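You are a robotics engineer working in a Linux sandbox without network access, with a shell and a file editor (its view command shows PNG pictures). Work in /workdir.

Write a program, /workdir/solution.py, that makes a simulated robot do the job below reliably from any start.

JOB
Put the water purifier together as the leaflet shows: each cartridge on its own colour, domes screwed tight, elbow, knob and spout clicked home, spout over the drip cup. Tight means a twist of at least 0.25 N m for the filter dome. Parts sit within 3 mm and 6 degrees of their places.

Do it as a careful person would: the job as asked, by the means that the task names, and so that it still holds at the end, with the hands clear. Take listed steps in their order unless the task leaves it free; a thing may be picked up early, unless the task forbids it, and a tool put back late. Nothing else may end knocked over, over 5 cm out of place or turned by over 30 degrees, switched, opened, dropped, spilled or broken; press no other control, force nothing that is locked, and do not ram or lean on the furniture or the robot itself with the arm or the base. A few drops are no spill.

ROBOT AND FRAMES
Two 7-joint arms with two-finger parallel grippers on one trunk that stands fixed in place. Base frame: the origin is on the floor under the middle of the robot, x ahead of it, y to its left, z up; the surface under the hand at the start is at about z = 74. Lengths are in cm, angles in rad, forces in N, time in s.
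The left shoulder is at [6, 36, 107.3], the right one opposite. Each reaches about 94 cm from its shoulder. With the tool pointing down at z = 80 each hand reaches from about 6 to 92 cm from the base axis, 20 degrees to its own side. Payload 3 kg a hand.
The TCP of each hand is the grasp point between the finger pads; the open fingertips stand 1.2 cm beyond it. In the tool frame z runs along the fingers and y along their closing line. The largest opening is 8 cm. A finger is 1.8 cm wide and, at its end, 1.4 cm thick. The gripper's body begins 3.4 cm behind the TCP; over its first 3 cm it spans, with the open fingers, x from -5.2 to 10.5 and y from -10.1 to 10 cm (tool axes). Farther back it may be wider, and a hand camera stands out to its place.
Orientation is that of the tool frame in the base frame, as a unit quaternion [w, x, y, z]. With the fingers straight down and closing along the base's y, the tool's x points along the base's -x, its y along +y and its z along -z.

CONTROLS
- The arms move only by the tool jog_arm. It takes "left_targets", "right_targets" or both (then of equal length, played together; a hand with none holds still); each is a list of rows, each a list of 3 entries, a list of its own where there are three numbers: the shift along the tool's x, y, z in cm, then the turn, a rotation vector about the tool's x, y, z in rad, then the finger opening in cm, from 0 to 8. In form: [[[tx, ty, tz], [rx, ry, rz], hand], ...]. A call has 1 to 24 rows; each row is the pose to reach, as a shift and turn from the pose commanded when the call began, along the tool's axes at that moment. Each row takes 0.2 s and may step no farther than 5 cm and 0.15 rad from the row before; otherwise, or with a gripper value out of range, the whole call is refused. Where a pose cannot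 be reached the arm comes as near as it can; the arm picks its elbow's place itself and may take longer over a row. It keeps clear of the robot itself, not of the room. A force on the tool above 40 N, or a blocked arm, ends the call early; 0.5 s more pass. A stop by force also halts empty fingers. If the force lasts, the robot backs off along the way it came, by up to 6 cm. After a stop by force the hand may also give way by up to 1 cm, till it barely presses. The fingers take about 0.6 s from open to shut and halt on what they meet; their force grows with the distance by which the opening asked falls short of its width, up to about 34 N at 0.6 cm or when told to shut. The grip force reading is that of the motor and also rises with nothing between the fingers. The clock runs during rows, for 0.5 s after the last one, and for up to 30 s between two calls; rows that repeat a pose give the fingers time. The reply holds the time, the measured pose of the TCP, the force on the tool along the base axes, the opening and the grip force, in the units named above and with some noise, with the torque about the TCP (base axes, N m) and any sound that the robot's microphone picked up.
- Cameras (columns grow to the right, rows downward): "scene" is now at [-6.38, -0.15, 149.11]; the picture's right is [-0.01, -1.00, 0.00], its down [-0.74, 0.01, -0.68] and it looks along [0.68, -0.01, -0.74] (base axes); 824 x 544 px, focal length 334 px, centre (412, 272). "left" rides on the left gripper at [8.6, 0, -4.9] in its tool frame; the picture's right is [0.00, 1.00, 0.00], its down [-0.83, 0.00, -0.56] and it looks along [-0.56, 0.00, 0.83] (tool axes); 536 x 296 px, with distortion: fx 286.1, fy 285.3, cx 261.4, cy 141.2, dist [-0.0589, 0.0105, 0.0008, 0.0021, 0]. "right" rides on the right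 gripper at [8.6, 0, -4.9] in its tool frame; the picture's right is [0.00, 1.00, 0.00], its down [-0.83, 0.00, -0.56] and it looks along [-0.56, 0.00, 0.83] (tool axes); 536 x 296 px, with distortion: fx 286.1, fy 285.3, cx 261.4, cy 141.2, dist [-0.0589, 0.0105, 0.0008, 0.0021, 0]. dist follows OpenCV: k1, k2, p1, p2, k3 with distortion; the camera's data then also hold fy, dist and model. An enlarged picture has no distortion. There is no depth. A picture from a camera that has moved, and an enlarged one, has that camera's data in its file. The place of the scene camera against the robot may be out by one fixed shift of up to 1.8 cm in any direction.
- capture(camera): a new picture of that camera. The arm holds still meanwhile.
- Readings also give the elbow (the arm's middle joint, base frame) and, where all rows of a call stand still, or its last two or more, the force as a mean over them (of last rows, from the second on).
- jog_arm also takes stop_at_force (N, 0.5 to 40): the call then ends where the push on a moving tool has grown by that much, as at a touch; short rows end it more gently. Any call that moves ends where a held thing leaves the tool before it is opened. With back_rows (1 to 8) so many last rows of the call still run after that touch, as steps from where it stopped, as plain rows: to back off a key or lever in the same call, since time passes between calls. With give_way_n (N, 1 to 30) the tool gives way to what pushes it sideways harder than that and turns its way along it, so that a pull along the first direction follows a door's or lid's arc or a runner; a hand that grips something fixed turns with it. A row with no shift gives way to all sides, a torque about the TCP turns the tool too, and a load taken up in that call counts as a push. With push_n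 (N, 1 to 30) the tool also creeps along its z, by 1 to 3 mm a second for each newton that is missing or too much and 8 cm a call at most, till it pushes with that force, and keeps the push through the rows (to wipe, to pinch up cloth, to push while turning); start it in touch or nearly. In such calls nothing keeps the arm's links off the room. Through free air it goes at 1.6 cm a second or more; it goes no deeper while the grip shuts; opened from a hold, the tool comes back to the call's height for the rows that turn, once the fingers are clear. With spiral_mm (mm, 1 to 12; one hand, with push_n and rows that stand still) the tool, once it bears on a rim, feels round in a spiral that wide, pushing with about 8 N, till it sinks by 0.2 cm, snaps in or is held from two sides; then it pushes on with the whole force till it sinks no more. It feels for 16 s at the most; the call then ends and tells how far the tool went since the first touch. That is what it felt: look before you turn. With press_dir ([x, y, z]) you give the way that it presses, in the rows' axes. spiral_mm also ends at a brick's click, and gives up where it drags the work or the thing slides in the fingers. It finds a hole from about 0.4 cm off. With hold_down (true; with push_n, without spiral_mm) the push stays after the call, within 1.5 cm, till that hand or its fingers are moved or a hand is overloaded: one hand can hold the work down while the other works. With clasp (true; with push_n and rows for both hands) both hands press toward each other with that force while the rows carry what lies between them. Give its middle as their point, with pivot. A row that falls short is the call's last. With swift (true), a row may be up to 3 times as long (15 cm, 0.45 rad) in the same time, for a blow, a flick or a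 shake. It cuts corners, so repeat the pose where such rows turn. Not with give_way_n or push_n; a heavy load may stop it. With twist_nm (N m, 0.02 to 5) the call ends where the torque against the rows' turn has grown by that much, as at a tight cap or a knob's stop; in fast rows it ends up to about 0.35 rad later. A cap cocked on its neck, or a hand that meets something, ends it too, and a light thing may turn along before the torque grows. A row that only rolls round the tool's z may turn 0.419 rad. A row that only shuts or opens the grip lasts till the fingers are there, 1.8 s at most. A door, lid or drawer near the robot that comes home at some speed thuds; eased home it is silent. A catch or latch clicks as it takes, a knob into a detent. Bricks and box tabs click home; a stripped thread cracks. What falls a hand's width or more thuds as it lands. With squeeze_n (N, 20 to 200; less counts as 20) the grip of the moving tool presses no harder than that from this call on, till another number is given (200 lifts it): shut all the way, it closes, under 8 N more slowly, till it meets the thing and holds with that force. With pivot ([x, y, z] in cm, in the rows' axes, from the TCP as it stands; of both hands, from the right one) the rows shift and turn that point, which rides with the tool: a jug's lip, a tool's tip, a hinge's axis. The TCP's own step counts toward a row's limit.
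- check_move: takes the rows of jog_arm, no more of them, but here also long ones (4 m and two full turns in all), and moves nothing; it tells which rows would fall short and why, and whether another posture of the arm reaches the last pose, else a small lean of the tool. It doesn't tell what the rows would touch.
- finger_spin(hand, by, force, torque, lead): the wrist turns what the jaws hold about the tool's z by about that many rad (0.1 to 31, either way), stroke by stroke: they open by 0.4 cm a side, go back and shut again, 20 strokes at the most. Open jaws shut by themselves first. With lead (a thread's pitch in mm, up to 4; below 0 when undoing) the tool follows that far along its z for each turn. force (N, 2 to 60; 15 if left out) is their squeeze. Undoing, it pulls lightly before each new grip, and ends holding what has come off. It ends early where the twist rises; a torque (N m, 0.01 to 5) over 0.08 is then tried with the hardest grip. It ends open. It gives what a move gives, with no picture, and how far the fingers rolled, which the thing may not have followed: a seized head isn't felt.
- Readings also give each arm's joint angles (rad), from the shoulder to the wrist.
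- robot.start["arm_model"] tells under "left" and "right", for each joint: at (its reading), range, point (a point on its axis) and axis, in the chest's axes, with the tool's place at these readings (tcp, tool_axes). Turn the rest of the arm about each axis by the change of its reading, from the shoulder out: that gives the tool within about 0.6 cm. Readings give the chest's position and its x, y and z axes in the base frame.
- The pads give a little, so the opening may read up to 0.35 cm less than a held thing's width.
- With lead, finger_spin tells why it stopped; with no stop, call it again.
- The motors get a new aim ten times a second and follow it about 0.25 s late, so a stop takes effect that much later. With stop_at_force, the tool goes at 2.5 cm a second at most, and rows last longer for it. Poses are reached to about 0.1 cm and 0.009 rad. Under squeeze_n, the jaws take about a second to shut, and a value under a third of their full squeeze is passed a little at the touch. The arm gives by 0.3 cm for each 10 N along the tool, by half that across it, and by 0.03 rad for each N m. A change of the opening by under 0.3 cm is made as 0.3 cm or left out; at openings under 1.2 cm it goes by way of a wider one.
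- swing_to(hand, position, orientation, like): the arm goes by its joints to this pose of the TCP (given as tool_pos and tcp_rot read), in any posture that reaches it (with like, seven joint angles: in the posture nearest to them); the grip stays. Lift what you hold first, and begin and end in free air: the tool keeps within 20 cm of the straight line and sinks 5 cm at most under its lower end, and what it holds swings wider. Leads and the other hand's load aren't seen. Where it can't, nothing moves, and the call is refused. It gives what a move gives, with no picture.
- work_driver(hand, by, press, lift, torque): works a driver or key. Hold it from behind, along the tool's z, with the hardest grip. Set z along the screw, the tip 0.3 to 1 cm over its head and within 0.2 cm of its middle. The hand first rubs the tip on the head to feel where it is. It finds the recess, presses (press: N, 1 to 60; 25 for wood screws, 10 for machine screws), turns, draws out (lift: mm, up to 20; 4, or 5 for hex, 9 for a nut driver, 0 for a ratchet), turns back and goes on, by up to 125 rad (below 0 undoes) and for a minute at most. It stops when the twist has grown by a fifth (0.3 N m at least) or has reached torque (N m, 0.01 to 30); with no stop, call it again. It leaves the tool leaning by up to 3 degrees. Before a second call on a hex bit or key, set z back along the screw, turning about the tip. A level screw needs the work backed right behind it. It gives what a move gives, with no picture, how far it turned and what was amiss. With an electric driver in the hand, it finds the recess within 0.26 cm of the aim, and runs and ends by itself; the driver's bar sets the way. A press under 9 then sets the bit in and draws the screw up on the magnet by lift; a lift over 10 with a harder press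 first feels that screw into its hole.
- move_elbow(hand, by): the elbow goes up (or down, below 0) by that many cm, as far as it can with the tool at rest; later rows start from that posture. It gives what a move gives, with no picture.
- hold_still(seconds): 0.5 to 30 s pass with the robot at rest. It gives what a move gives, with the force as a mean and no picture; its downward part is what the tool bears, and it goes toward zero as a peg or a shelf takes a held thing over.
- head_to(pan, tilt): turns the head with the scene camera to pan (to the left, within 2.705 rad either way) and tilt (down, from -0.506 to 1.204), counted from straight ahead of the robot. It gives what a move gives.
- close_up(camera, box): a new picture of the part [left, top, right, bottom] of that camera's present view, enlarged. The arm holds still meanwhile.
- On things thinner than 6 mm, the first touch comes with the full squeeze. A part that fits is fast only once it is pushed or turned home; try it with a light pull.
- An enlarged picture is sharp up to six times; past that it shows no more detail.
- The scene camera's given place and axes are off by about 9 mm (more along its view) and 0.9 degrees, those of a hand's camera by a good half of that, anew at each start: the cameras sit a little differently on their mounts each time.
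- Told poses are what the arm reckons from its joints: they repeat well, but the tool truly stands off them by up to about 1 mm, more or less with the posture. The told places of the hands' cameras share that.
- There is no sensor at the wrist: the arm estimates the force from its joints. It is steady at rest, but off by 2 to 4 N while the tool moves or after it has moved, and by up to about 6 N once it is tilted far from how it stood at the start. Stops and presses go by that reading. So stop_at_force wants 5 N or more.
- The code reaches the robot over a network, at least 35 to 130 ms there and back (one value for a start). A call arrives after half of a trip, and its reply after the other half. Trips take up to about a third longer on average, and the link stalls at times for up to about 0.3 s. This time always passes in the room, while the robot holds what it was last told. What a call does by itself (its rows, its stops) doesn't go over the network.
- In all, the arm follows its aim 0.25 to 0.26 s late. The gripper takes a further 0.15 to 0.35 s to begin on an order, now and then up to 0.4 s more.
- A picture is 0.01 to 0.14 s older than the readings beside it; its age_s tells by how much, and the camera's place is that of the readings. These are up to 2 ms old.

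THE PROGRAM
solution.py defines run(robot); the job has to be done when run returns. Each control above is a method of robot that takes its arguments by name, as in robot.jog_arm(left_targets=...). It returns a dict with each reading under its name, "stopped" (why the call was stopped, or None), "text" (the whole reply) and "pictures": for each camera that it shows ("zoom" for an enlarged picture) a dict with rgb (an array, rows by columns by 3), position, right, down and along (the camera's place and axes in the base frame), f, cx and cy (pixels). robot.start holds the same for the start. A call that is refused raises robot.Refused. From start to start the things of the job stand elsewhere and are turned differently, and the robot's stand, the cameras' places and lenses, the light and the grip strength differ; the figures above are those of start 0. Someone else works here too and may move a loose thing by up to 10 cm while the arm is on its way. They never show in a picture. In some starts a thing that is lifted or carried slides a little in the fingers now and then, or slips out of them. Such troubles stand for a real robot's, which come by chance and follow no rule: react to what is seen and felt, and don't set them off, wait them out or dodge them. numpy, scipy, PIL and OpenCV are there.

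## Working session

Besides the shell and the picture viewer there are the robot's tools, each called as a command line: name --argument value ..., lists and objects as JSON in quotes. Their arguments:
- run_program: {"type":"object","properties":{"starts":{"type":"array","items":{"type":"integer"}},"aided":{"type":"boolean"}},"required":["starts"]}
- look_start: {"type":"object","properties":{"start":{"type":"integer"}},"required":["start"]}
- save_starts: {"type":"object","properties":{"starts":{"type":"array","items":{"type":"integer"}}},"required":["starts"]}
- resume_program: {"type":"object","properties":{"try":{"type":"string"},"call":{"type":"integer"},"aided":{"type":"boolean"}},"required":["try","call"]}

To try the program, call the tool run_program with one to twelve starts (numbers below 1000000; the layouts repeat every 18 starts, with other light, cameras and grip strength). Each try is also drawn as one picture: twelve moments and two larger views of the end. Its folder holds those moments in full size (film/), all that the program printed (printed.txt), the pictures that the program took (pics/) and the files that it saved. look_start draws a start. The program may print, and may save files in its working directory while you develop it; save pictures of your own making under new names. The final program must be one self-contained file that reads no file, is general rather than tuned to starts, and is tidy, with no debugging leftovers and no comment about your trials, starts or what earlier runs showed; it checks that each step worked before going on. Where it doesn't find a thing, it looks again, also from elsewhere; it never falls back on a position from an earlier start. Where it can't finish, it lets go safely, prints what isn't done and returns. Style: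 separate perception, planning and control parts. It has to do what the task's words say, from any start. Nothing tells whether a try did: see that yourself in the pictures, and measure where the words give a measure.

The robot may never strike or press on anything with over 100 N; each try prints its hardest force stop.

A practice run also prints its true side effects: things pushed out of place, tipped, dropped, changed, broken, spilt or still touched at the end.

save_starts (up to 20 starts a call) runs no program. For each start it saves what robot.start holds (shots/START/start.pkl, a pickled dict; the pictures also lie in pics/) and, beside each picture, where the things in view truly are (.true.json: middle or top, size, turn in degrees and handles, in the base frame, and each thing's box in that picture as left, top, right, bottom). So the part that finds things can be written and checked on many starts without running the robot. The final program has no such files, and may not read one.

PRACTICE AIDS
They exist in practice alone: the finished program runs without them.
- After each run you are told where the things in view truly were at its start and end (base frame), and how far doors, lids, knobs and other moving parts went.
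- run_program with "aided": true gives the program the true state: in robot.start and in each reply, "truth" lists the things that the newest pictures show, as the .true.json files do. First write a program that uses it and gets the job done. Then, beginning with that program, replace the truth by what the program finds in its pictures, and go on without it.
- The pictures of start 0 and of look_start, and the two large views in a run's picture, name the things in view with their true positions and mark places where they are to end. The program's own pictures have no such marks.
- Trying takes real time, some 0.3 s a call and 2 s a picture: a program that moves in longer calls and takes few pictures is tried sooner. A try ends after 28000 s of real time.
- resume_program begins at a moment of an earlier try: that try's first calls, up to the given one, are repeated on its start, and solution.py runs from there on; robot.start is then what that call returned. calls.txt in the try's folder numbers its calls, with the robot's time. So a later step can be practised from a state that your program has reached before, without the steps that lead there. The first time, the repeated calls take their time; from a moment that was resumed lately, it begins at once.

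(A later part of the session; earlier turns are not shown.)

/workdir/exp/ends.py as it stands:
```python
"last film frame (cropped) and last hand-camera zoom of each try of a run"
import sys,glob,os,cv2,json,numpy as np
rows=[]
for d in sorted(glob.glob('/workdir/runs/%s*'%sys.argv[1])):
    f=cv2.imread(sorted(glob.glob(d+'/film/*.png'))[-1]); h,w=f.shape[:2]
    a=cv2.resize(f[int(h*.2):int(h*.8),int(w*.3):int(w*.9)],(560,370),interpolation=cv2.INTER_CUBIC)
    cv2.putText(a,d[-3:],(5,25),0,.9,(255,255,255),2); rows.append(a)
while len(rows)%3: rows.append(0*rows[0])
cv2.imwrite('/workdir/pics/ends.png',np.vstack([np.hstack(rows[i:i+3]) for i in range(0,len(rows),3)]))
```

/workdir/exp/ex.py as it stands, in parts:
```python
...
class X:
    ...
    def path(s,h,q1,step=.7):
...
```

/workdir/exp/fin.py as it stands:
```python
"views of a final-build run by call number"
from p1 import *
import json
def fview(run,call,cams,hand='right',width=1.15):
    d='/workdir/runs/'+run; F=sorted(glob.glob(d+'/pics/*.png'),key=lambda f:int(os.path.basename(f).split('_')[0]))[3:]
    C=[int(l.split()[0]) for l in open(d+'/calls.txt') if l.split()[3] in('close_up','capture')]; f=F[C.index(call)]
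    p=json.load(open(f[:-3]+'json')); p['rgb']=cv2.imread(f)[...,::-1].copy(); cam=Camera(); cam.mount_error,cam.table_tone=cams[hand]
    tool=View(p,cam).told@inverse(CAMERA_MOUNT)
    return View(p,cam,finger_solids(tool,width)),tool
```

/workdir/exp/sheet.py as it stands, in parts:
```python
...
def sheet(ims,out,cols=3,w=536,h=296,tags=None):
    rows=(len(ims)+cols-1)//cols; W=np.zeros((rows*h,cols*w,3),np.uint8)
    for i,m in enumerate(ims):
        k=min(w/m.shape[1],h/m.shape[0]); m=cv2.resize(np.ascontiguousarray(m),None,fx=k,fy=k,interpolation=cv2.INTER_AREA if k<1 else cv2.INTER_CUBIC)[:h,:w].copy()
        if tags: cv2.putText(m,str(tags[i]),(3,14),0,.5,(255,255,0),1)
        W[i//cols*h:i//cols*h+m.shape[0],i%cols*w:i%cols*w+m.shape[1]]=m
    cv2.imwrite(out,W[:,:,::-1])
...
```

View /workdir/pics/ends.png

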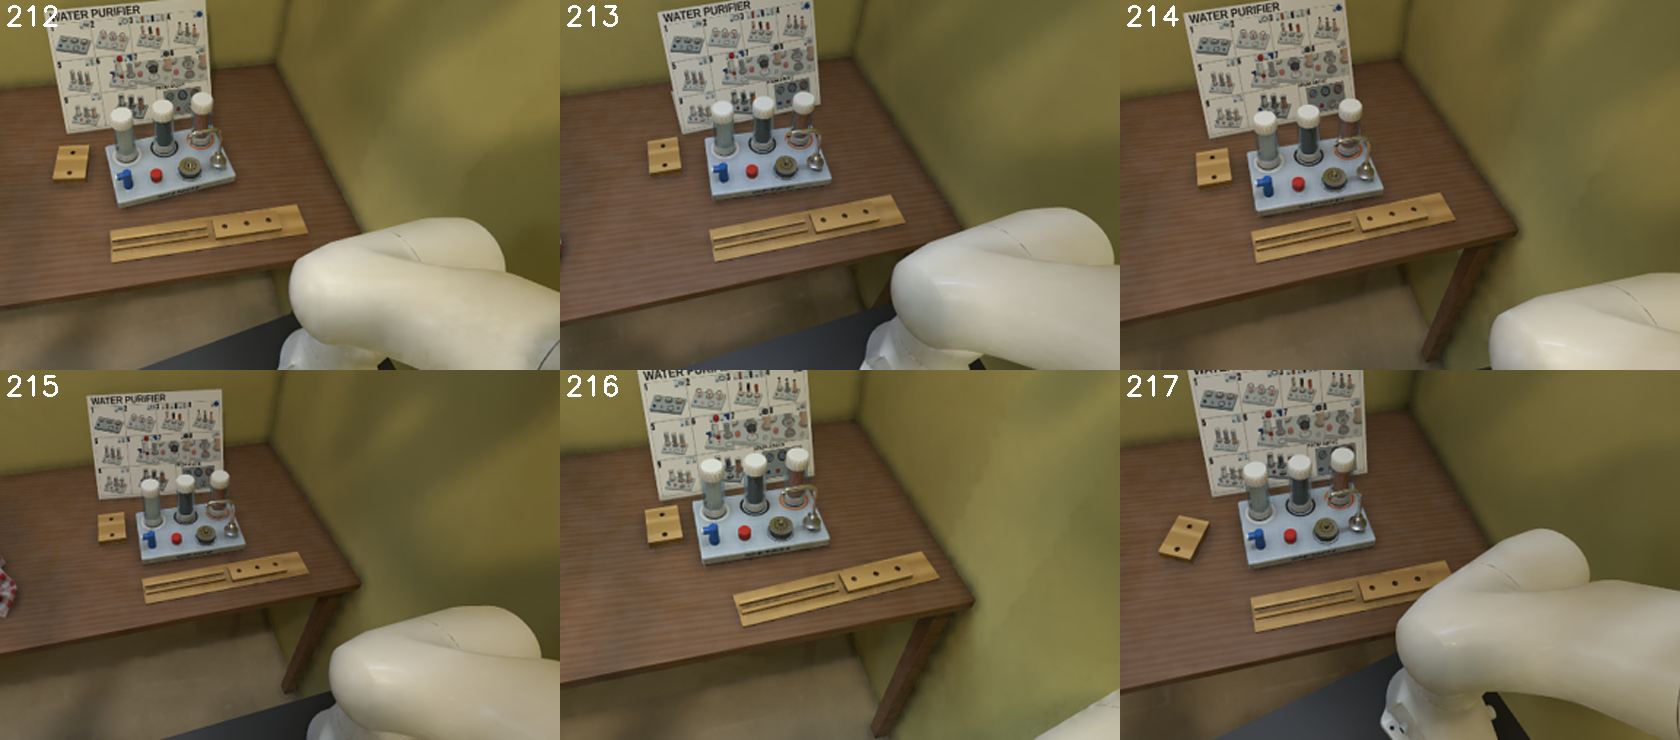

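run_program --starts '[218,219,220,221,222,223]' --aided false

```text
start 218: the program ran to its end; ended at 1673 s after 1097 calls; force stops 0; side effects: none; picture: runs/052_start218/film.png
truly, at the start (base frame, cm): purifier base middle [67.0, -18.6, 77.1], turned -94.0 degrees; sealing ring middle [51.6, -3.9, 75.7], turned -97.0 degrees; sediment cartridge middle [53.0, 14.5, 78.2], turned -60.0 degrees; cartridge stopper middle [43.1, -4.1, 75.3], turned 176.0 degrees; sealing ring middle [50.8, -11.4, 75.7], turned -97.0 degrees; carbon cartridge middle [55.4, 6.6, 78.2], turned -165.0 degrees; cartridge stopper middle [40.9, -41.4, 75.3], turned -132.0 degrees; sealing ring middle [49.9, -18.8, 75.7], turned -97.0 degrees; mineral cartridge middle [67.2, 14.5, 78.2], turned -165.0 degrees; cartridge stopper middle [54.2, -25.7, 75.3], turned -98.0 degrees; drip cup middle [61.2, -53.1, 74.9], turned 4.0 degrees; drip grid middle [38.5, -50.4, 75.1], turned -1.0 degrees; filter dome middle [47.2, -52.4, 76.7], turned -125.0 degrees; filter dome middle [65.2, -43.5, 76.7], turned -118.0 degrees; filter dome middle [78.6, -44.4, 76.7], turned -165.0 degrees; hose elbow middle [43.4, 6.3, 75.0], turned -107.0 degrees
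truly, at the end (base frame, cm): purifier base middle [67.0, -18.6, 77.1], turned -94.0 degrees; sediment cartridge middle [72.3, -9.0, 82.8], turned -55.0 degrees; carbon cartridge middle [71.5, -18.9, 82.8], turned 149.0 degrees; mineral cartridge middle [70.8, -28.9, 82.8], turned 178.0 degrees; drip cup middle [61.5, -22.2, 77.7], turned 44.0 degrees; drip grid middle [61.5, -22.2, 79.1], turned 87.0 degrees; filter dome middle [70.9, -28.9, 83.5], turned -19.0 degrees; filter dome middle [72.3, -8.9, 83.5], turned 141.0 degrees; filter dome middle [71.6, -18.9, 83.5], turned 125.0 degrees; hose elbow middle [62.7, -5.9, 79.3], turned -94.0 degrees; curved spout middle [61.2, -26.7, 83.2], turned -93.0 degrees; tap knob middle [62.1, -13.7, 78.2], turned -113.0 degrees
Setback: the right hand was stopped on its way: stopped in row 3 (right hand): the held thing left the tool; the commanded pose is now the measured one.
Setback: the filter dome has moved.
Setback: the right arm cannot come down from where it is.
Setback: the right hand did not get where it should (stopped in row 13 (right hand): the held thing left the tool; the commanded pose is now the measured one).
The purifier is put together.

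start 219: the program ran to its end; ended at 1453 s after 995 calls; force stops 0; side effects: none; picture: runs/052_start219/film.png
truly, at the start (base frame, cm): purifier base middle [56.2, -10.0, 77.1], turned -85.0 degrees; sealing ring middle [37.6, 2.2, 75.7], turned -82.0 degrees; sediment cartridge middle [39.6, 18.6, 78.2], turned -139.0 degrees; cartridge stopper middle [31.2, -2.4, 75.3], turned -151.0 degrees; sealing ring middle [38.7, -5.2, 75.7], turned -82.0 degrees; carbon cartridge middle [53.6, 26.5, 78.2], turned -126.0 degrees; cartridge stopper middle [35.1, -28.7, 75.3], turned 131.0 degrees; sealing ring middle [39.8, -12.7, 75.7], turned -82.0 degrees; mineral cartridge middle [34.1, 12.1, 78.2], turned -5.0 degrees; cartridge stopper middle [61.7, -31.0, 75.3], turned -37.0 degrees; drip cup middle [56.4, -43.2, 74.9], turned 56.0 degrees; drip grid middle [45.9, -43.8, 75.1], turned -17.0 degrees; filter dome middle [54.5, -34.6, 80.2], turned -88.0 degrees; filter dome middle [65.5, -41.5, 76.7], turned 12.0 degrees; filter dome middle [73.9, -33.8, 76.7], turned -2.0 degrees; hose elbow middle [70.2, -9.1, 75.0], turned -74.0 degrees
truly, at the end (base frame, cm): purifier base middle [56.2, -10.0, 77.1], turned -86.0 degrees; sediment cartridge middle [59.9, 0.3, 82.8], turned 167.0 degrees; carbon cartridge middle [60.7, -9.7, 82.8], turned -157.0 degrees; mineral cartridge middle [61.4, -19.6, 82.8], turned -86.0 degrees; drip cup middle [51.1, -14.4, 77.7], turned 162.0 degrees; drip grid middle [51.2, -14.4, 79.1], turned 79.0 degrees; filter dome middle [60.0, 0.4, 83.5], turned -70.0 degrees; filter dome middle [61.5, -19.6, 83.5], turned -136.0 degrees; filter dome middle [60.8, -9.6, 83.5], turned -44.0 degrees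; hose elbow middle [50.1, 2.0, 79.3], turned -86.0 degrees; curved spout middle [51.7, -18.8, 83.2], turned -87.0 degrees; tap knob middle [50.6, -5.9, 78.2], turned -62.0 degrees
The purifier is put together.

start 220: the program ran to its end; ended at 1750 s after 1089 calls; force stops 0; side effects: none; picture: runs/052_start220/film.png
truly, at the start (base frame, cm): purifier base middle [62.6, -27.3, 77.1], turned -99.0 degrees; sealing ring middle [46.6, -9.5, 75.7], turned -97.0 degrees; sediment cartridge middle [65.2, 13.1, 78.2], turned 76.0 degrees; cartridge stopper middle [50.1, -32.5, 75.2], turned 115.0 degrees; sealing ring middle [45.7, -17.0, 75.7], turned -97.0 degrees; carbon cartridge middle [50.2, 13.9, 78.2], turned -83.0 degrees; cartridge stopper middle [36.8, -35.2, 75.3], turned -148.0 degrees; sealing ring middle [44.8, -24.4, 75.7], turned -97.0 degrees; mineral cartridge middle [46.2, -1.2, 78.2], turned -106.0 degrees; cartridge stopper middle [37.8, -26.8, 75.3], turned -106.0 degrees; drip cup middle [54.0, -54.8, 74.9], turned -87.0 degrees; drip grid middle [41.1, -58.1, 75.1], turned -94.0 degrees; filter dome middle [58.3, -60.1, 76.7], turned -81.0 degrees; filter dome middle [69.6, -58.6, 76.7], turned -13.0 degrees; filter dome middle [79.3, -47.6, 76.7], turned -124.0 degrees; hose elbow middle [61.4, 3.5, 75.0], turned 41.0 degrees
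truly, at the end (base frame, cm): purifier base middle [62.6, -27.3, 77.1], turned -99.0 degrees; sediment cartridge middle [68.6, -18.2, 82.8], turned 70.0 degrees; carbon cartridge middle [67.0, -28.0, 82.8], turned -149.0 degrees; mineral cartridge middle [65.5, -37.9, 82.8], turned -158.0 degrees; drip cup middle [56.9, -30.5, 77.7], turned -38.0 degrees; drip grid middle [56.8, -30.4, 79.1], turned 6.0 degrees; filter dome middle [65.6, -37.9, 83.5], turned 129.0 degrees; filter dome middle [68.6, -18.1, 83.5], turned -175.0 degrees; filter dome middle [67.1, -28.0, 83.5], turned -178.0 degrees; hose elbow middle [59.3, -14.3, 79.3], turned -99.0 degrees; curved spout middle [56.1, -34.9, 83.2], turned -99.0 degrees; tap knob middle [58.1, -22.1, 78.2], turned -123.0 degrees
Setback: the fingers met something on their way to the stopper.
The purifier is put together.

start 221: the program ran to its end; ended at 1490 s after 983 calls; force stops 0; side effects: none; picture: runs/052_start221/film.png
truly, at the start (base frame, cm): purifier base middle [56.9, -22.4, 77.1], turned -85.0 degrees; sealing ring middle [37.8, -9.2, 75.7], turned -89.0 degrees; sediment cartridge middle [42.1, 11.0, 78.2], turned 77.0 degrees; cartridge stopper middle [44.0, -43.9, 75.3], turned -85.0 degrees; sealing ring middle [37.9, -16.7, 75.7], turned -89.0 degrees; carbon cartridge middle [50.1, 6.9, 78.2], turned 69.0 degrees; cartridge stopper middle [31.4, -31.9, 75.3], turned -29.0 degrees; sealing ring middle [38.1, -24.2, 75.7], turned -89.0 degrees; mineral cartridge middle [30.7, 2.5, 78.2], turned -99.0 degrees; cartridge stopper middle [50.2, -45.9, 75.3], turned -68.0 degrees; drip cup middle [56.8, -57.3, 74.9], turned -20.0 degrees; drip grid middle [47.3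, -55.5, 75.1], turned 67.0 degrees; filter dome middle [66.0, -55.0, 76.7], turned 177.0 degrees; filter dome middle [57.2, -47.2, 80.2], turned -72.0 degrees; filter dome middle [74.2, -48.4, 76.7], turned -162.0 degrees; hose elbow middle [42.2, -1.3, 75.0], turned -34.0 degrees
truly, at the end (base frame, cm): purifier base middle [56.7, -22.4, 77.1], turned -85.0 degrees; sediment cartridge middle [60.4, -12.1, 82.8], turned 45.0 degrees; carbon cartridge middle [61.3, -21.9, 82.8], turned 69.0 degrees; mineral cartridge middle [62.2, -32.0, 82.8], turned 180.0 degrees; drip cup middle [51.9, -26.8, 77.7], turned 88.0 degrees; drip grid middle [51.8, -26.9, 79.1], turned 170.0 degrees; filter dome middle [61.3, -22.0, 83.5], turned 163.0 degrees; filter dome middle [60.5, -12.0, 83.5], turned -44.0 degrees; filter dome middle [62.2, -32.0, 83.5], turned -106.0 degrees; hose elbow middle [50.5, -10.5, 79.3], turned -85.0 degrees; curved spout middle [52.3, -31.3, 83.2], turned -85.0 degrees; tap knob middle [51.2, -18.4, 78.2], turned -39.0 degrees
Setback: the fingers missed the stopper.
The purifier is put together.

start 222: the program ran to its end; ended at 1298 s after 928 calls; force stops 0; side effects: none; picture: runs/052_start222/film.png
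truly, at the start (base frame, cm): purifier base middle [61.9, -27.6, 77.1], turned -87.0 degrees; sealing ring middle [45.3, -10.8, 75.7], turned -100.0 degrees; sediment cartridge middle [70.9, 5.5, 78.2], turned -59.0 degrees; cartridge stopper middle [31.0, -43.8, 75.3], turned -32.0 degrees; sealing ring middle [44.0, -18.2, 75.7], turned -100.0 degrees; carbon cartridge middle [60.8, -1.8, 78.2], turned -97.0 degrees; cartridge stopper middle [33.4, -37.8, 75.3], turned 59.0 degrees; sealing ring middle [42.8, -25.6, 75.7], turned -100.0 degrees; mineral cartridge middle [50.4, -1.7, 78.2], turned 36.0 degrees; cartridge stopper middle [64.8, -52.0, 75.3], turned 85.0 degrees; drip cup middle [48.4, -55.3, 74.9], turned 7.0 degrees; drip grid middle [37.5, -58.5, 75.1], turned -99.0 degrees; filter dome middle [50.1, -47.2, 80.2], turned -103.0 degrees; filter dome middle [57.4, -51.0, 80.2], turned -113.0 degrees; filter dome middle [74.3, -58.4, 76.7], turned -10.0 degrees; hose elbow middle [78.8, 2.0, 75.0], turned -92.0 degrees
truly, at the end (base frame, cm): purifier base middle [61.7, -27.6, 77.1], turned -87.0 degrees; sealing ring middle [66.4, -27.4, 77.0], turned -114.0 degrees; sediment cartridge middle [65.7, -17.5, 82.8], turned -72.0 degrees; sealing ring middle [65.9, -17.5, 77.0], turned -124.0 degrees; carbon cartridge middle [66.2, -27.4, 82.8], turned -111.0 degrees; sealing ring middle [66.7, -37.4, 77.0], turned -159.0 degrees; mineral cartridge middle [66.7, -37.4, 82.8], turned -19.0 degrees; drip cup middle [56.6, -31.9, 77.7], turned 73.0 degrees; drip grid middle [56.7, -31.9, 79.1], turned 3.0 degrees; filter dome middle [66.3, -27.4, 83.5], turned -91.0 degrees; filter dome middle [65.8, -17.4, 83.5], turned -76.0 degrees; filter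 dome middle [66.8, -37.4, 83.5], turned -123.0 degrees; hose elbow middle [55.9, -15.5, 79.3], turned -88.0 degrees; curved spout middle [56.9, -36.3, 83.2], turned -87.0 degrees; tap knob middle [56.3, -23.4, 78.2], turned 14.0 degrees
The purifier is put together.

start 223: the program ran to its end; ended at 1801 s after 1184 calls; force stops 0; side effects: none; picture: runs/052_start223/film.png
truly, at the start (base frame, cm): purifier base middle [57.2, -22.7, 77.1], turned -96.0 degrees; sealing ring middle [42.5, -7.5, 75.7], turned -99.0 degrees; sediment cartridge middle [55.6, 1.6, 78.2], turned -40.0 degrees; cartridge stopper middle [46.7, 2.1, 75.3], turned 136.0 degrees; sealing ring middle [41.3, -15.0, 75.7], turned -99.0 degrees; carbon cartridge middle [52.4, 16.9, 78.2], turned 57.0 degrees; cartridge stopper middle [31.3, -43.4, 75.3], turned 35.0 degrees; sealing ring middle [40.2, -22.4, 75.7], turned -99.0 degrees; mineral cartridge middle [58.3, 8.9, 78.2], turned 171.0 degrees; cartridge stopper middle [32.6, -20.1, 75.3], turned 74.0 degrees; drip cup middle [60.2, -58.0, 74.9], turned 26.0 degrees; drip grid middle [33.6, -53.3, 75.1], turned 112.0 degrees; filter dome middle [48.3, -53.4, 76.7], turned 88.0 degrees; filter dome middle [53.7, -46.0, 76.7], turned 84.0 degrees; filter dome middle [77.3, -50.7, 76.7], turned 72.0 degrees; hose elbow middle [71.6, -21.3, 75.0], turned -94.0 degrees
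truly, at the end (base frame, cm): purifier base middle [57.1, -22.7, 77.1], turned -97.0 degrees; sealing ring middle [62.9, -13.4, 77.0], turned -118.0 degrees; sediment cartridge middle [62.8, -13.4, 82.8], turned -51.0 degrees; cartridge stopper middle [62.8, -13.4, 87.4], turned 121.0 degrees; sealing ring middle [61.7, -23.3, 77.0], turned -143.0 degrees; carbon cartridge middle [61.6, -23.3, 82.8], turned 125.0 degrees; sealing ring middle [60.5, -33.2, 77.0], turned -138.0 degrees; mineral cartridge middle [60.4, -33.1, 82.8], turned 170.0 degrees; drip cup middle [51.5, -26.1, 77.7], turned 110.0 degrees; drip grid middle [51.5, -26.1, 79.1], turned -172.0 degrees; filter dome middle [61.7, -23.3, 83.5], turned -23.0 degrees; filter dome middle [62.9, -13.3, 83.5], turned -100.0 degrees; filter dome middle [60.5, -33.2, 83.5], turned -107.0 degrees; hose elbow middle [53.4, -9.8, 79.3], turned -96.0 degrees; curved spout middle [51.0, -30.5, 83.2], turned -97.0 degrees; tap knob middle [52.5, -17.6, 78.2], turned 178.0 degrees
Setback: the right hand did not get where it should (stopped in row 6 (right hand): the held thing left the tool; the commanded pose is now the measured one).
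Setback: the hose elbow has moved.
Setback: the right hand did not get where it should (stopped in row 4 (right hand): the held thing left the tool; the commanded pose is now the measured one).
Setback: the right hand did not get where it should (stopped in row 7 (right hand): the arm was blocked; the commanded pose is now the measured one).
The purifier is put together.
```

```bash
cd /workdir
python3 exp/ends.py 052
python3 - <<'EOF'
import numpy as np
R={218:((67.0,-18.6),dict(d0=(72.3,-8.9),d1=(71.6,-18.9),d2=(70.9,-28.9),cup=(61.5,-22.2),grid=(61.5,-22.2),elb=(62.7,-5.9),sp=(61.2,-26.7),kn=(62.1,-13.7))),
219:((56.2,-10.0),dict(d0=(60.0,0.4),d1=(60.8,-9.6),d2=(61.5,-19.6),cup=(51.1,-14.4),grid=(51.2,-14.4),elb=(50.1,2.0),sp=(51.7,-18.8),kn=(50.6,-5.9))),
220:((62.6,-27.3),dict(d0=(68.6,-18.1),d1=(67.1,-28.0),d2=(65.6,-37.9),cup=(56.9,-30.5),grid=(56.8,-30.4),elb=(59.3,-14.3),sp=(56.1,-34.9),kn=(58.1,-22.1))),
221:((56.7,-22.4),dict(d0=(60.5,-12.0),d1=(61.3,-22.0),d2=(62.2,-32.0),cup=(51.9,-26.8),grid=(51.8,-26.9),elb=(50.5,-10.5),sp=(52.3,-31.3),kn=(51.2,-18.4))),
222:((61.7,-27.6),dict(d0=(65.8,-17.4),d1=(66.3,-27.4),d2=(66.8,-37.4),cup=(56.6,-31.9),grid=(56.7,-31.9),elb=(55.9,-15.5),sp=(56.9,-36.3),kn=(56.3,-23.4))),
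223:((57.1,-22.7),dict(d0=(62.9,-13.3),d1=(61.7,-23.3),d2=(60.5,-33.2),cup=(51.5,-26.1),grid=(51.5,-26.1),elb=(53.4,-9.8),sp=(51.0,-30.5),kn=(52.5,-17.6)))}
for k,(b,p) in R.items():
    d=np.subtract(p['d2'],p['d0']); a=np.arctan2(d[1],d[0]); M=np.array([[np.cos(a),np.sin(a)],[-np.sin(a),np.cos(a)]])
    print(k,'%.1f'%np.degrees(a),{n:(M@(np.array(v)-b[:2])).round(2).tolist() for n,v in p.items()})
EOF
awk 'NF>4' runs/052_start223/calls.txt | grep -v "as much as was asked" | cut -c1-220 | head -30; cat runs/052_start223/printed.txt | head; ls runs/052_start223/film
```

```text
218 -94.0 {'d0': [-10.05, 4.61], 'd1': [-0.02, 4.61], 'd2': [10.0, 4.61], 'cup': [3.98, -5.24], 'grid': [3.98, -5.24], 'elb': [-12.37, -5.18], 'sp': [8.49, -5.22], 'kn': [-4.55, -5.23]}
219 -85.7 {'d0': [-10.09, 4.57], 'd1': [-0.05, 4.62], 'd2': [9.97, 4.57], 'cup': [4.01, -5.41], 'grid': [4.01, -5.32], 'elb': [-12.42, -5.19], 'sp': [8.44, -5.15], 'kn': [-4.51, -5.28]}
220 -98.6 {'d0': [-10.0, 4.55], 'd1': [0.02, 4.55], 'd2': [10.03, 4.55], 'cup': [4.02, -5.16], 'grid': [3.93, -5.27], 'elb': [-12.36, -5.21], 'sp': [8.49, -5.29], 'kn': [-4.47, -5.23]}
221 -85.1 {'d0': [-10.04, 4.67], 'd1': [-0.01, 4.62], 'd2': [10.03, 4.67], 'cup': [3.98, -5.16], 'grid': [4.07, -5.26], 'elb': [-12.38, -5.17], 'sp': [8.5, -5.14], 'kn': [-4.45, -5.14]}
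222 -87.1 {'d0': [-9.98, 4.6], 'd1': [0.03, 4.6], 'd2': [10.04, 4.6], 'cup': [4.04, -5.31], 'grid': [4.04, -5.21], 'elb': [-12.37, -5.19], 'sp': [8.45, -5.23], 'kn': [-4.46, -5.18]}
223 -96.9 {'d0': [-10.03, 4.63], 'd1': [0.04, 4.64], 'd2': [10.02, 4.63], 'cup': [4.05, -5.15], 'grid': [4.05, -5.15], 'elb': [-12.36, -5.22], 'sp': [8.47, -5.12], 'kn': [-4.51, -5.18]}
Setback: the right hand did not get where it should (stopped in row 6 (right hand): the held thing left the tool; the commanded pose is now the measured one).
Setback: the hose elbow has moved.
Setback: the right hand did not get where it should (stopped in row 4 (right hand): the held thing left the tool; the commanded pose is now the measured one).
Setback: the right hand did not get where it should (stopped in row 7 (right hand): the arm was blocked; the commanded pose is now the measured one).
The purifier is put together.
00_0s.png
01_25s.png
02_104s.png
03_192s.png
04_314s.png
05_486s.png
06_709s.png
07_874s.png
08_1079s.png
09_1400s.png
10_1600s.png
11_1801s.png
```

```bash
cd /workdir; cat src/i_rig.py
```

```text
# ======================================================================================
# Control: the robot's moves, grips and pictures
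# ======================================================================================

CAREFUL, CREEPING = 1.3, 0.1      # lengths of a row in cm
TOUCH = 8.0                       # N at which a guarded move ends
GIVE = 0.05                       # cm by which the arm may give for each N
PICTURE_SIZES = {"scene": np.array([824, 544]), "left": np.array([536, 296]), "right": np.array([536, 296])}


class Rig:
    """The robot, with what it last reported."""

    def __init__(self, robot):
        self.robot, self.readings = robot, robot.start
        chest = pose(self.readings["chest position"], np.transpose(self.readings["chest axes"]))
        self.arms = {hand: Arm(self.readings["arm_model"][hand], chest, inward)
                     for hand, inward in zip(HANDS, (-EY, EY))}
        self.cameras = {"scene": Camera(1.2, 0.02), "left": Camera(), "right": Camera()}
        self.openings, self.loads = dict.fromkeys(HANDS, 8.0), dict.fromkeys(HANDS)
        self.aims = {hand: self.tool(hand) for hand in HANDS}      # the poses commanded, as far as they are known
        self.busy_hand, self.heard = None, ""

    # ---- Readings ----

    def posture(self, hand):
        return np.array(self.readings[f"{hand}_joint angles"], float)

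    def tool(self, hand):
        return pose(self.readings[f"{hand}_tool_pos"],
                    Rotation.from_quat(np.roll(self.readings[f"{hand}_tcp_rot"], -1)).as_matrix())

    def width(self, hand):
        return self.readings[f"{hand}_width"]

    def twist(self, hand):
        """The torque with which a right-hand thread under the tool resists being tightened."""
        return self.readings[f"{hand}_moment"][2]

    def roll_from(self, hand, tool):
        return turn_vector((inverse(tool) @ self.tool(hand))[:3, :3])[2]

    def holds(self, hand, grip):
        """Whether the fingers stand as far apart as they do on the part."""
        return max(grip.width - 0.75, 0.15) < self.width(hand) < grip.width + 0.5

    # ---- Moves ----

    def call(self, name, **arguments):
        """Calls a control; tells whether it ran to its end."""
        try:
            self.readings = getattr(self.robot, name)(**arguments)
        except self.robot.Refused as refusal:
            raise Setback(f"{name} was refused: {refusal}") from None
        self.heard += self.readings["text"]
        if "hand" in arguments:
            self.aims[arguments["hand"]] = self.tool(arguments["hand"])
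        log_call(name, arguments, self.readings)  # DEV
        return not self.readings["stopped"]

    def jog(self, hand, tools, **options):
        """Leads the tool through the poses, a row each; tells whether it got to the last."""
        for start in range(0, len(tools), 22):
            some = tools[start:start + 22]
            rows = [[step[:3, 3].round(5).tolist(), turn_vector(step[:3, :3]).round(5).tolist(),
                     float(self.openings[hand])]
                    for step in inverse(self.aims[hand]) @ some]
            arrived = self.call("jog_arm", **{f"{hand}_targets": rows}, **options)
            near, pressing = self.miss(hand, some[-1]) < 0.2, "stop_at_force" in options
            self.aims[hand] = blend(some[-1], self.tool(hand), [0.4 * near if arrived and (near or pressing) else 1])[0]
            if not arrived:
                return False
        return True

    def lead(self, hand, way, stride, **options):
        """Leads the tool on straight lines through the poses of a way; tells whether nothing stopped it."""
        tools = paced(np.array([self.aims[hand], *way]), stride, min(0.125, 0.04 + stride / 25))
        return self.jog(hand, tools, **options)

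    def miss(self, hand, tool):
        errors = pose_errors(tool, self.tool(hand))
        return max(100 * norm(errors[:3]), 10 * norm(errors[3:]))

    def move(self, hand, way, stride):
        """Leads the tool along a way on which it should meet nothing."""
        if not self.lead(hand, way, stride) or self.miss(hand, way[-1]) > 0.8:
            raise Setback(f"the {hand} hand did not get where it should ({self.readings['stopped']})")
        self.check_load(hand)

    def trim(self, hand, tool):
        """Brings the tool exactly to a pose nearby."""
        for near in (0.06, 0.1):
            if self.miss(hand, tool) > near:
                self.move(hand, [tool], 0.6)

    def height_over(self, hand, tool):
        return self.tool(hand)[2, 3] - tool[2, 3]

    def feel(self, hand, tool, force=TOUCH, stride=0.2):
        """Lowers the tool to a pose unless it meets so much force; returns how high above that pose it ends."""
        self.lead(hand, [tool], stride, stop_at_force=force)
        return self.height_over(hand, tool)

    def press(self, hand, tool, force):
        """Pushes down toward a pose with that force, and eases off again."""
        self.feel(hand, raised(tool, -force * GIVE), force, CREEPING)
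        slack = self.height_over(hand, self.aims[hand])
        if slack > 0.1:
            self.lead(hand, [raised(self.aims[hand], slack)], 0.4)

    def rub(self, hand, tool, force, **options):
        """Leads the tool to a pose while it bears down with that force."""
        self.lead(hand, [tool], 0.4, push_n=force, press_dir=(-self.aims[hand][2, :3]).tolist(), **options)

    def roll(self, hand, angle, lead=0.0, **options):
        """Rolls the tool about its z, going along it by the lead for each radian; tells whether nothing stopped it."""
        angles = np.linspace(0, angle, int(abs(angle) / (0.2 if lead else 0.38)) + 2)[1:]
        return self.jog(hand, self.aims[hand] @ pose(np.outer(lead * angles, EZ)) @ spin(angles), **options)

    def swing(self, hand, route):
        """Goes along the postures by the joints, in legs short enough to keep to them."""
        longest, last = 4 if self.loads[hand] else 9, 0
        leg = longest
        while last < len(route) - 1:
            ahead = min(last + leg, len(route) - 1)
            tool = self.arms[hand].tool(route[ahead])
            try:
                arrived = self.call("swing_to", hand=hand, position=tool[:3, 3].tolist(), like=route[ahead].tolist(),
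                                    orientation=np.roll(Rotation.from_matrix(tool[:3, :3]).as_quat(), 1).tolist())
            except Setback:
                if leg == 1:
                    raise
                leg //= 2
                continue
            if not arrived:
                raise Setback(f"a swing was stopped: {self.readings['stopped']}")
            self.check_load(hand)
            last, leg = ahead, longest

    def travel(self, planner, hand, goal, will_do=None):
        """Takes the hand through the air to a posture, or to another with the same pose of the tool that will do."""
        if hand != self.busy_hand:
            resting, self.busy_hand = self.busy_hand, hand
            if resting:
                self.fly(planner, resting, PARKED)
        self.fly(planner, hand, goal, will_do)

    def fly(self, planner, hand, goal, will_do=None):
        if np.abs(self.posture(hand) - goal).max() < 0.02:
            return
        tools = planner.glide(hand, planner.route(hand, goal))
        if tools is not None:
            if not self.jog(hand, tools):
                raise Setback(f"the {hand} hand was stopped on its way: {self.readings['stopped']}")
            self.check_load(hand)
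            there = self.miss(hand, tools[-1]) < 1.0
            if there and (will_do(self.posture(hand)) if will_do else np.abs(self.posture(hand) - goal).max() < 0.45):
                return
        self.swing(hand, planner.route(hand, goal))

    def park(self, planner):
        for hand in HANDS:
            self.fly(planner, hand, PARKED)
        self.busy_hand = None

    # ---- Fingers ----

    def set_fingers(self, hand, opening, **options):
        self.openings[hand] = opening
        self.jog(hand, np.array([self.aims[hand]] * 2), **options)

    def loosen_grip(self, hand):
        self.set_fingers(hand, self.loads[hand].grip.width + 1.3)

    def check_load(self, hand):
        load = self.loads[hand]
        if load and not self.openings[hand] and not self.holds(hand, load.grip):
            raise Setback(f"the {load.thing.kind.name} slipped out of the fingers")

    # ---- Pictures ----

    def body_in_view_of(self, camera):
        return [solid for hand in HANDS for solid in (finger_solids(self.tool(hand), self.width(hand)) if hand == camera
                                                      else self.arms[hand].body(self.posture(hand), self.width(hand)))]

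    def enlarged(self, camera, middle, size):
        """A picture of a part of the camera's view, kept inside its frame."""
        whole = PICTURE_SIZES[camera]
        size = whole * np.clip(np.max(size / whole), 1 / 6, 1)
        corner = np.clip(middle - size / 2, 0, whole - size)
        box = [int(edge) for edge in (*corner, *(corner + size))]
        return self.robot.close_up(camera=camera, box=box)["pictures"]["zoom"]

    def hand_view(self, hand, points=None, border=1.5):
        """What the hand's camera shows of the points and a border round them, or of everything."""
        middle, size = PICTURE_SIZES[hand] / 2, PICTURE_SIZES[hand]
        if points is not None:
            lens = self.robot.start["pictures"][hand]
            local = apply(inverse(self.tool(hand) @ CAMERA_MOUNT), points)
            scales = lens["f"] / np.maximum(local[:, 2:], 3.0)
            pixels = np.clip(local[:, :2] * scales + (lens["cx"], lens["cy"]), 0, size)
            low, high = (pixels - border * scales).min(0), (pixels + border * scales).max(0)
            middle, size = (low + high) / 2, high - low
        picture = self.enlarged(hand, middle, size)
        log_picture(picture, hand, self)  # DEV
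        return View(picture, self.cameras[hand], self.body_in_view_of(hand))

    def scene_view(self):
        return View(self.robot.capture(camera="scene")["pictures"]["scene"], self.cameras["scene"],
                    self.body_in_view_of("scene"))

    def mosaic(self, points):
        """The scene camera's view of the points, joined from enlarged pictures."""
        whole = self.robot.capture(camera="scene")["pictures"]["scene"]
        pixels = np.clip(View(whole, self.cameras["scene"]).project(points)[0], 0, PICTURE_SIZES["scene"])
        low, high, size = pixels.min(0), pixels.max(0), PICTURE_SIZES["scene"] / 4
        columns, rows = (np.linspace(low[i] + size[i] / 2, high[i] - size[i] / 2,
                                     max(int(np.ceil((high[i] - low[i] - 10) / (size[i] - 10))), 1)) for i in (0, 1))
        tiles = [self.enlarged("scene", np.array([column, row]), size) for row in rows for column in columns]
        picture = stitched(whole, tiles)
        log_picture(picture, "scene", self)  # DEV
        return View(picture, self.cameras["scene"], self.body_in_view_of("scene"))
```

View /workdir/pics/ends.png

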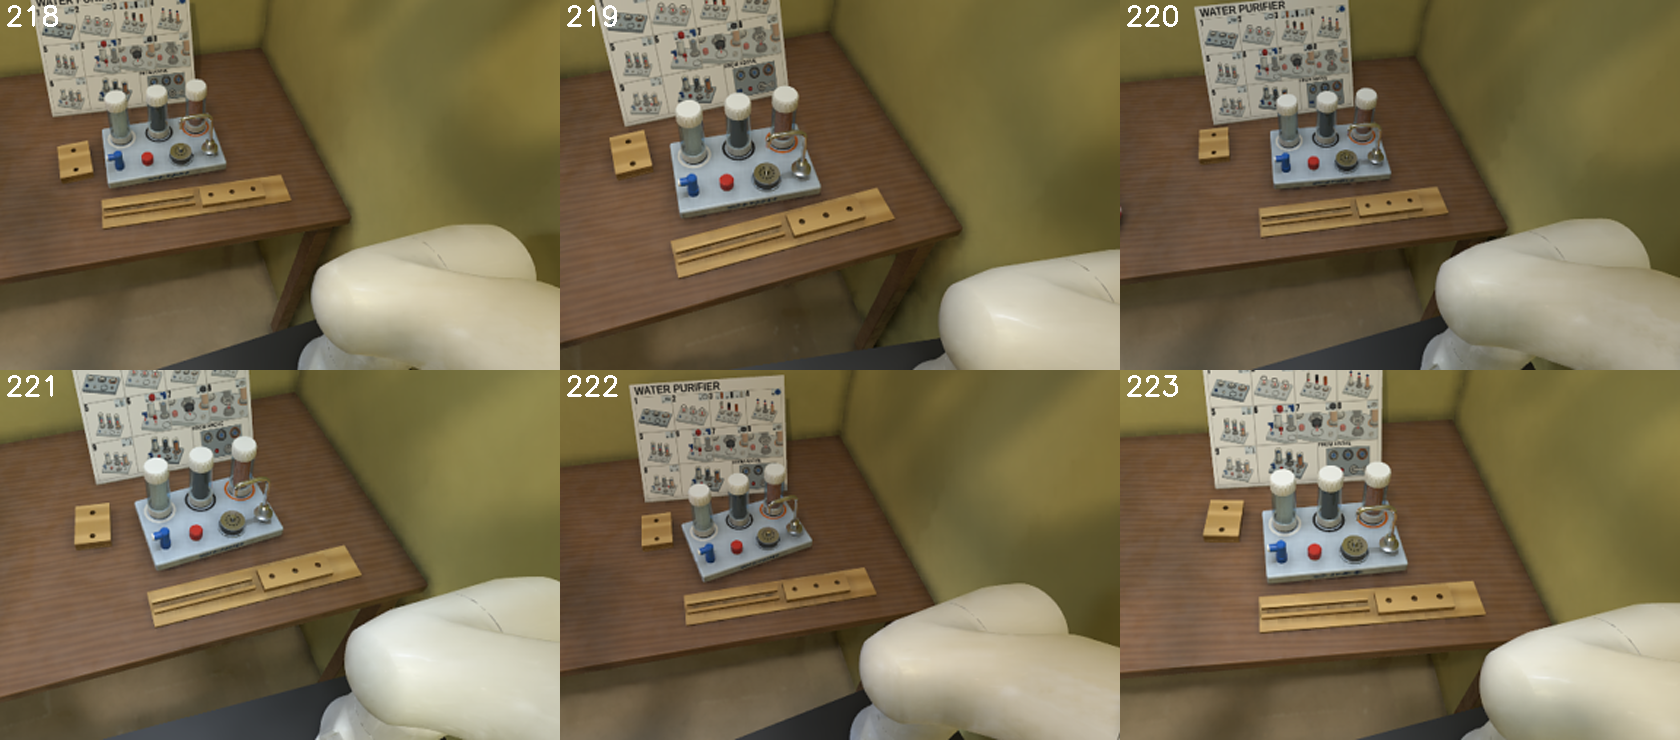

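View /workdir/runs/052_start223/film.png

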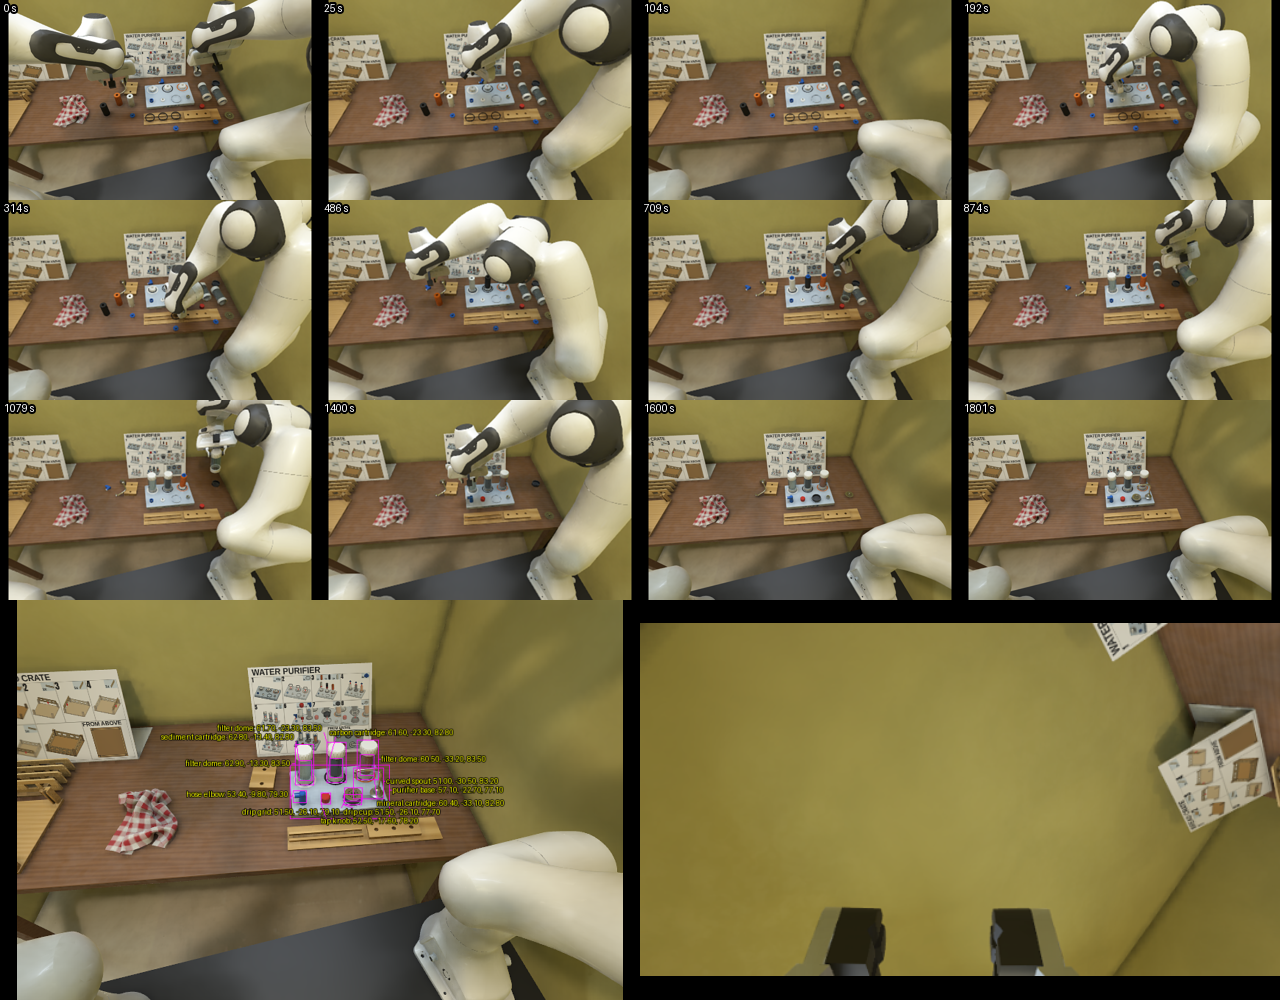

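```bash
cd /workdir; grep -n capture runs/052_start223/calls.txt; grep -l "arm was blocked" runs/*/log.txt runs/*/printed.txt | head -20; grep -h -B3 "arm was blocked" runs/0[3-5]*/log.txt | cut -c1-200 | head -40
```

```text
1:1 0.1 s capture
6:6 11.3 s capture
7:7 12.3 s capture
20:20 14.4 s capture
97:97 160.7 s capture
154:154 238.3 s capture
957:957 1481.5 s capture
1028:1028 1600.2 s capture
1174:1174 1797.9 s capture
runs/009_start2/printed.txt
runs/012_start2/printed.txt
runs/052_start223/printed.txt
```

```bash
cd /workdir; sed -n 985,1030p runs/052_start223/calls.txt | awk '{printf "%s:%s:%s  ", $1,$2,$4} END{print ""}'; ./exp/t <<'EOF'
from fin import *
d='/workdir/runs/052_start223'; F=sorted(glob.glob(d+'/pics/*.png'),key=lambda f:int(os.path.basename(f).split('_')[0]))[3:]
C=[int(l.split()[0]) for l in open(d+'/calls.txt') if l.split()[3] in('close_up','capture')]
print(len(F),len(C))
ims=[];tags=[]
for c,f in zip(C,F):
    if 995<=c<=1027:
        p=json.load(open(f[:-3]+'json')); print(c,np.round(p['position'],1),np.round(p['along'],2)); ims.append(cv2.imread(f)[...,::-1].copy()); tags.append(c)
sheet(ims,'/workdir/pics/s.png',4,400,222,tags=tags)
EOF
```

```text
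985:1535.0:jog_arm  986:1535.1:close_up  987:1539.1:jog_arm  988:1539.2:close_up  989:1541.9:jog_arm  990:1542.0:close_up  991:1543.9:jog_arm  992:1544.0:close_up  993:1544.7:close_up  994:1548.8:jog_arm  995:1548.9:close_up  996:1549.4:close_up  997:1554.6:jog_arm  998:1557.0:jog_arm  999:1558.7:swing_to  1000:1560.0:swing_to  1001:1560.1:close_up  1002:1563.7:jog_arm  1003:1563.8:close_up  1004:1566.0:jog_arm  1005:1567.4:jog_arm  1006:1568.6:jog_arm  1007:1571.6:jog_arm  1008:1572.6:jog_arm  1009:1573.8:jog_arm  1010:1575.0:jog_arm  1011:1576.3:swing_to  1012:1577.5:swing_to  1013:1578.6:swing_to  1014:1579.8:swing_to  1015:1580.9:swing_to  1016:1582.0:swing_to  1017:1583.1:swing_to  1018:1584.1:swing_to  1019:1587.3:jog_arm  1020:1587.4:close_up  1021:1588.8:jog_arm  1022:1590.6:jog_arm  1023:1592.0:jog_arm  1024:1593.2:jog_arm  1025:1595.2:jog_arm  1026:1596.0:jog_arm  1027:1600.1:jog_arm  1028:1600.2:capture  1029:1600.3:close_up  1030:1600.4:close_up  
446 446
995 [ 48.4 -52.9 102. ] [-0.13  0.21 -0.97]
996 [ 48.4 -52.9 102. ] [-0.13  0.21 -0.97]
1001 [ 33.6 -43.2  99.3] [-0.09 -0.55 -0.83]
1003 [ 34.8 -44.9  84.3] [-0.09 -0.55 -0.83]
1020 [ 43.3 -48.9  83.8] [ 0.56 -0.02 -0.83]
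```

View /workdir/pics/s.png

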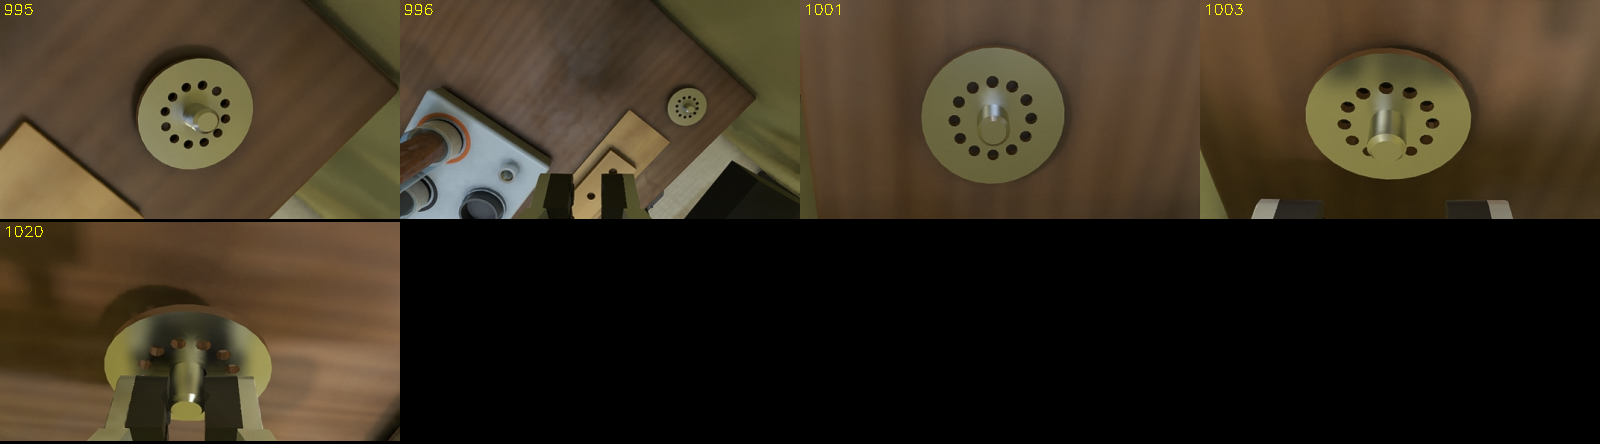

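```bash
cd /workdir; grep -n "def measure_load" -A28 src/j_sight.py; grep -n "def watch" -A16 src/j_sight.py;  grep -n "def confirm" -A18 src/j_sight.py
```

```text
289:    def measure_load(self, hand):
290-        """Measures how the part sits in the fingers; tells whether that is sure, as it may not be after a slide."""
291-        load, tool = self.rig.loads[hand], self.rig.tool(hand)
292-        shape = load.thing.kind.shape
293-        view = self.rig.hand_view(hand, apply(tool @ load.frame, shape.hull))
294-        view.told = inverse(tool) @ view.told
295-        match = held_fit(shape, load.frame, view)
296-        log_match("in hand", load.thing.kind, match, [view], load.frame)  # DEV
297-        snug, slide = snugness(shape, match.pose, [view]), misplacement(shape, match.pose, inverse(load.grip.frame))
298-        if snug > 0.4:
299-            self.rig.loads[hand] = load._replace(frame=match.pose)
300-        return snug > 0.7 or norm(slide[:3]) < 0.35
301-
302-    def measure_seat(self, hand, seat, around):
303-        """Measures a seat round a point, as the hand sees it past its load; a fitted part, by way of the base."""
304-        view = self.rig.hand_view(hand, around + flat_grid((-3, -3), (3, 3), 3).reshape(-1, 3), 3)
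305-        fixture = self.world.the(BASE) if seat.home else seat
306-        frame = slid_fit(fixture.kind.shape, fixture.pose, self.focus([view], fixture))
307-        log_match("seat", fixture.kind, judged(fixture.kind.shape, frame, [view]), [view], fixture.pose)  # DEV
308-        self.world.move(fixture, frame)
309-        if seat.home:
310-            before = seat.pose  # DEV
311-            seat.pose = play_fit(seat.kind.shape, frame @ seat.home.place, self.focus([view], seat))
312-            log_match("seat", seat.kind, judged(seat.kind.shape, seat.pose, [view]), [view], before)  # DEV
245:    def watch(self, hand):
246-        """Takes a wide look, and comes to doubt the loose parts that it should show and does not."""
247-        view, held = self.rig.hand_view(hand), self.planner.held_things()
248-        for part in self.world.parts:
249-            if not part.home and part not in held and norm(part.centre - view.eye) < 50:
250-                match = judged(part.kind.shape, part.pose, self.focus([view], part), 0.25)
251-                if match.share > 0.6 and match.score < .25: say('watch', DEVLOG['n'], part.kind.name, '%.2f' % match.score)  # DEV
252-                if match.share > 0.6 and match.score < 0.4 * LIKELY:
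253-                    part.score = 0.0
254-
255-    # ---- Checks ----
256-
257-    def match_in(self, views, thing, spread=0.15):
258-        """How a thing's pose fits the views, once it has been put right a little."""
259-        shape, sway = thing.kind.shape, spread / thing.kind.shape.size
260-        match = judged(shape, refine(shape, thing.pose, self.focus(views, thing), np.repeat([spread, sway], 3)), views)
261-        log_match("glance", thing.kind, match, views, thing.pose)  # DEV
270:    def confirm(self, hand, thing):
271-        """Makes sure that a thing is still where it was measured."""
272-        if self.contradicts(self.rig.hand_view(hand, thing.hull), thing):
273-            thing.score = 0.0
274-            raise Setback(f"the {thing.kind.name} has moved")
275-
276-    def check_seat(self, part):
277-        """Measures a fitted part against the base from two sides; if it is off its place, it counts as loose again."""
278-        base, shape, views = self.world.the(BASE), part.kind.shape, self.close_views(part)
279-        self.measure_seat(self.rig.busy_hand, base, np.array([*part.centre[:2], TABLE_Z + DECK]))
280-        match = seated_fit(shape, part.pose, self.focus(views, part))
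281-        offset = misplacement(shape, match.pose, part.pose)
282-        log_match("check", part.kind, match, views, part.pose)  # DEV
283-        astray = norm(offset[:3]) > 0.3 or norm(offset[3:]) > np.radians(6)
284-        if match.share > 0.4 and (astray or snugness(shape, match.pose, views) < 0.4):
285-            part.home, part.pose, part.score = None, match.pose, 0.0
286-        else:
287-            part.score = 1.0
288-
```

```bash
cd /workdir; cat > solution.py <<'EOF'
def run(robot):
    print(robot.start["text"])
    print(robot.hold_still(seconds=1.0)["text"])
    robot.capture(camera="scene")
    robot.head_to(pan=-0.8, tilt=0.7)
    robot.capture(camera="scene")
EOF
```

```text
(no output)
```

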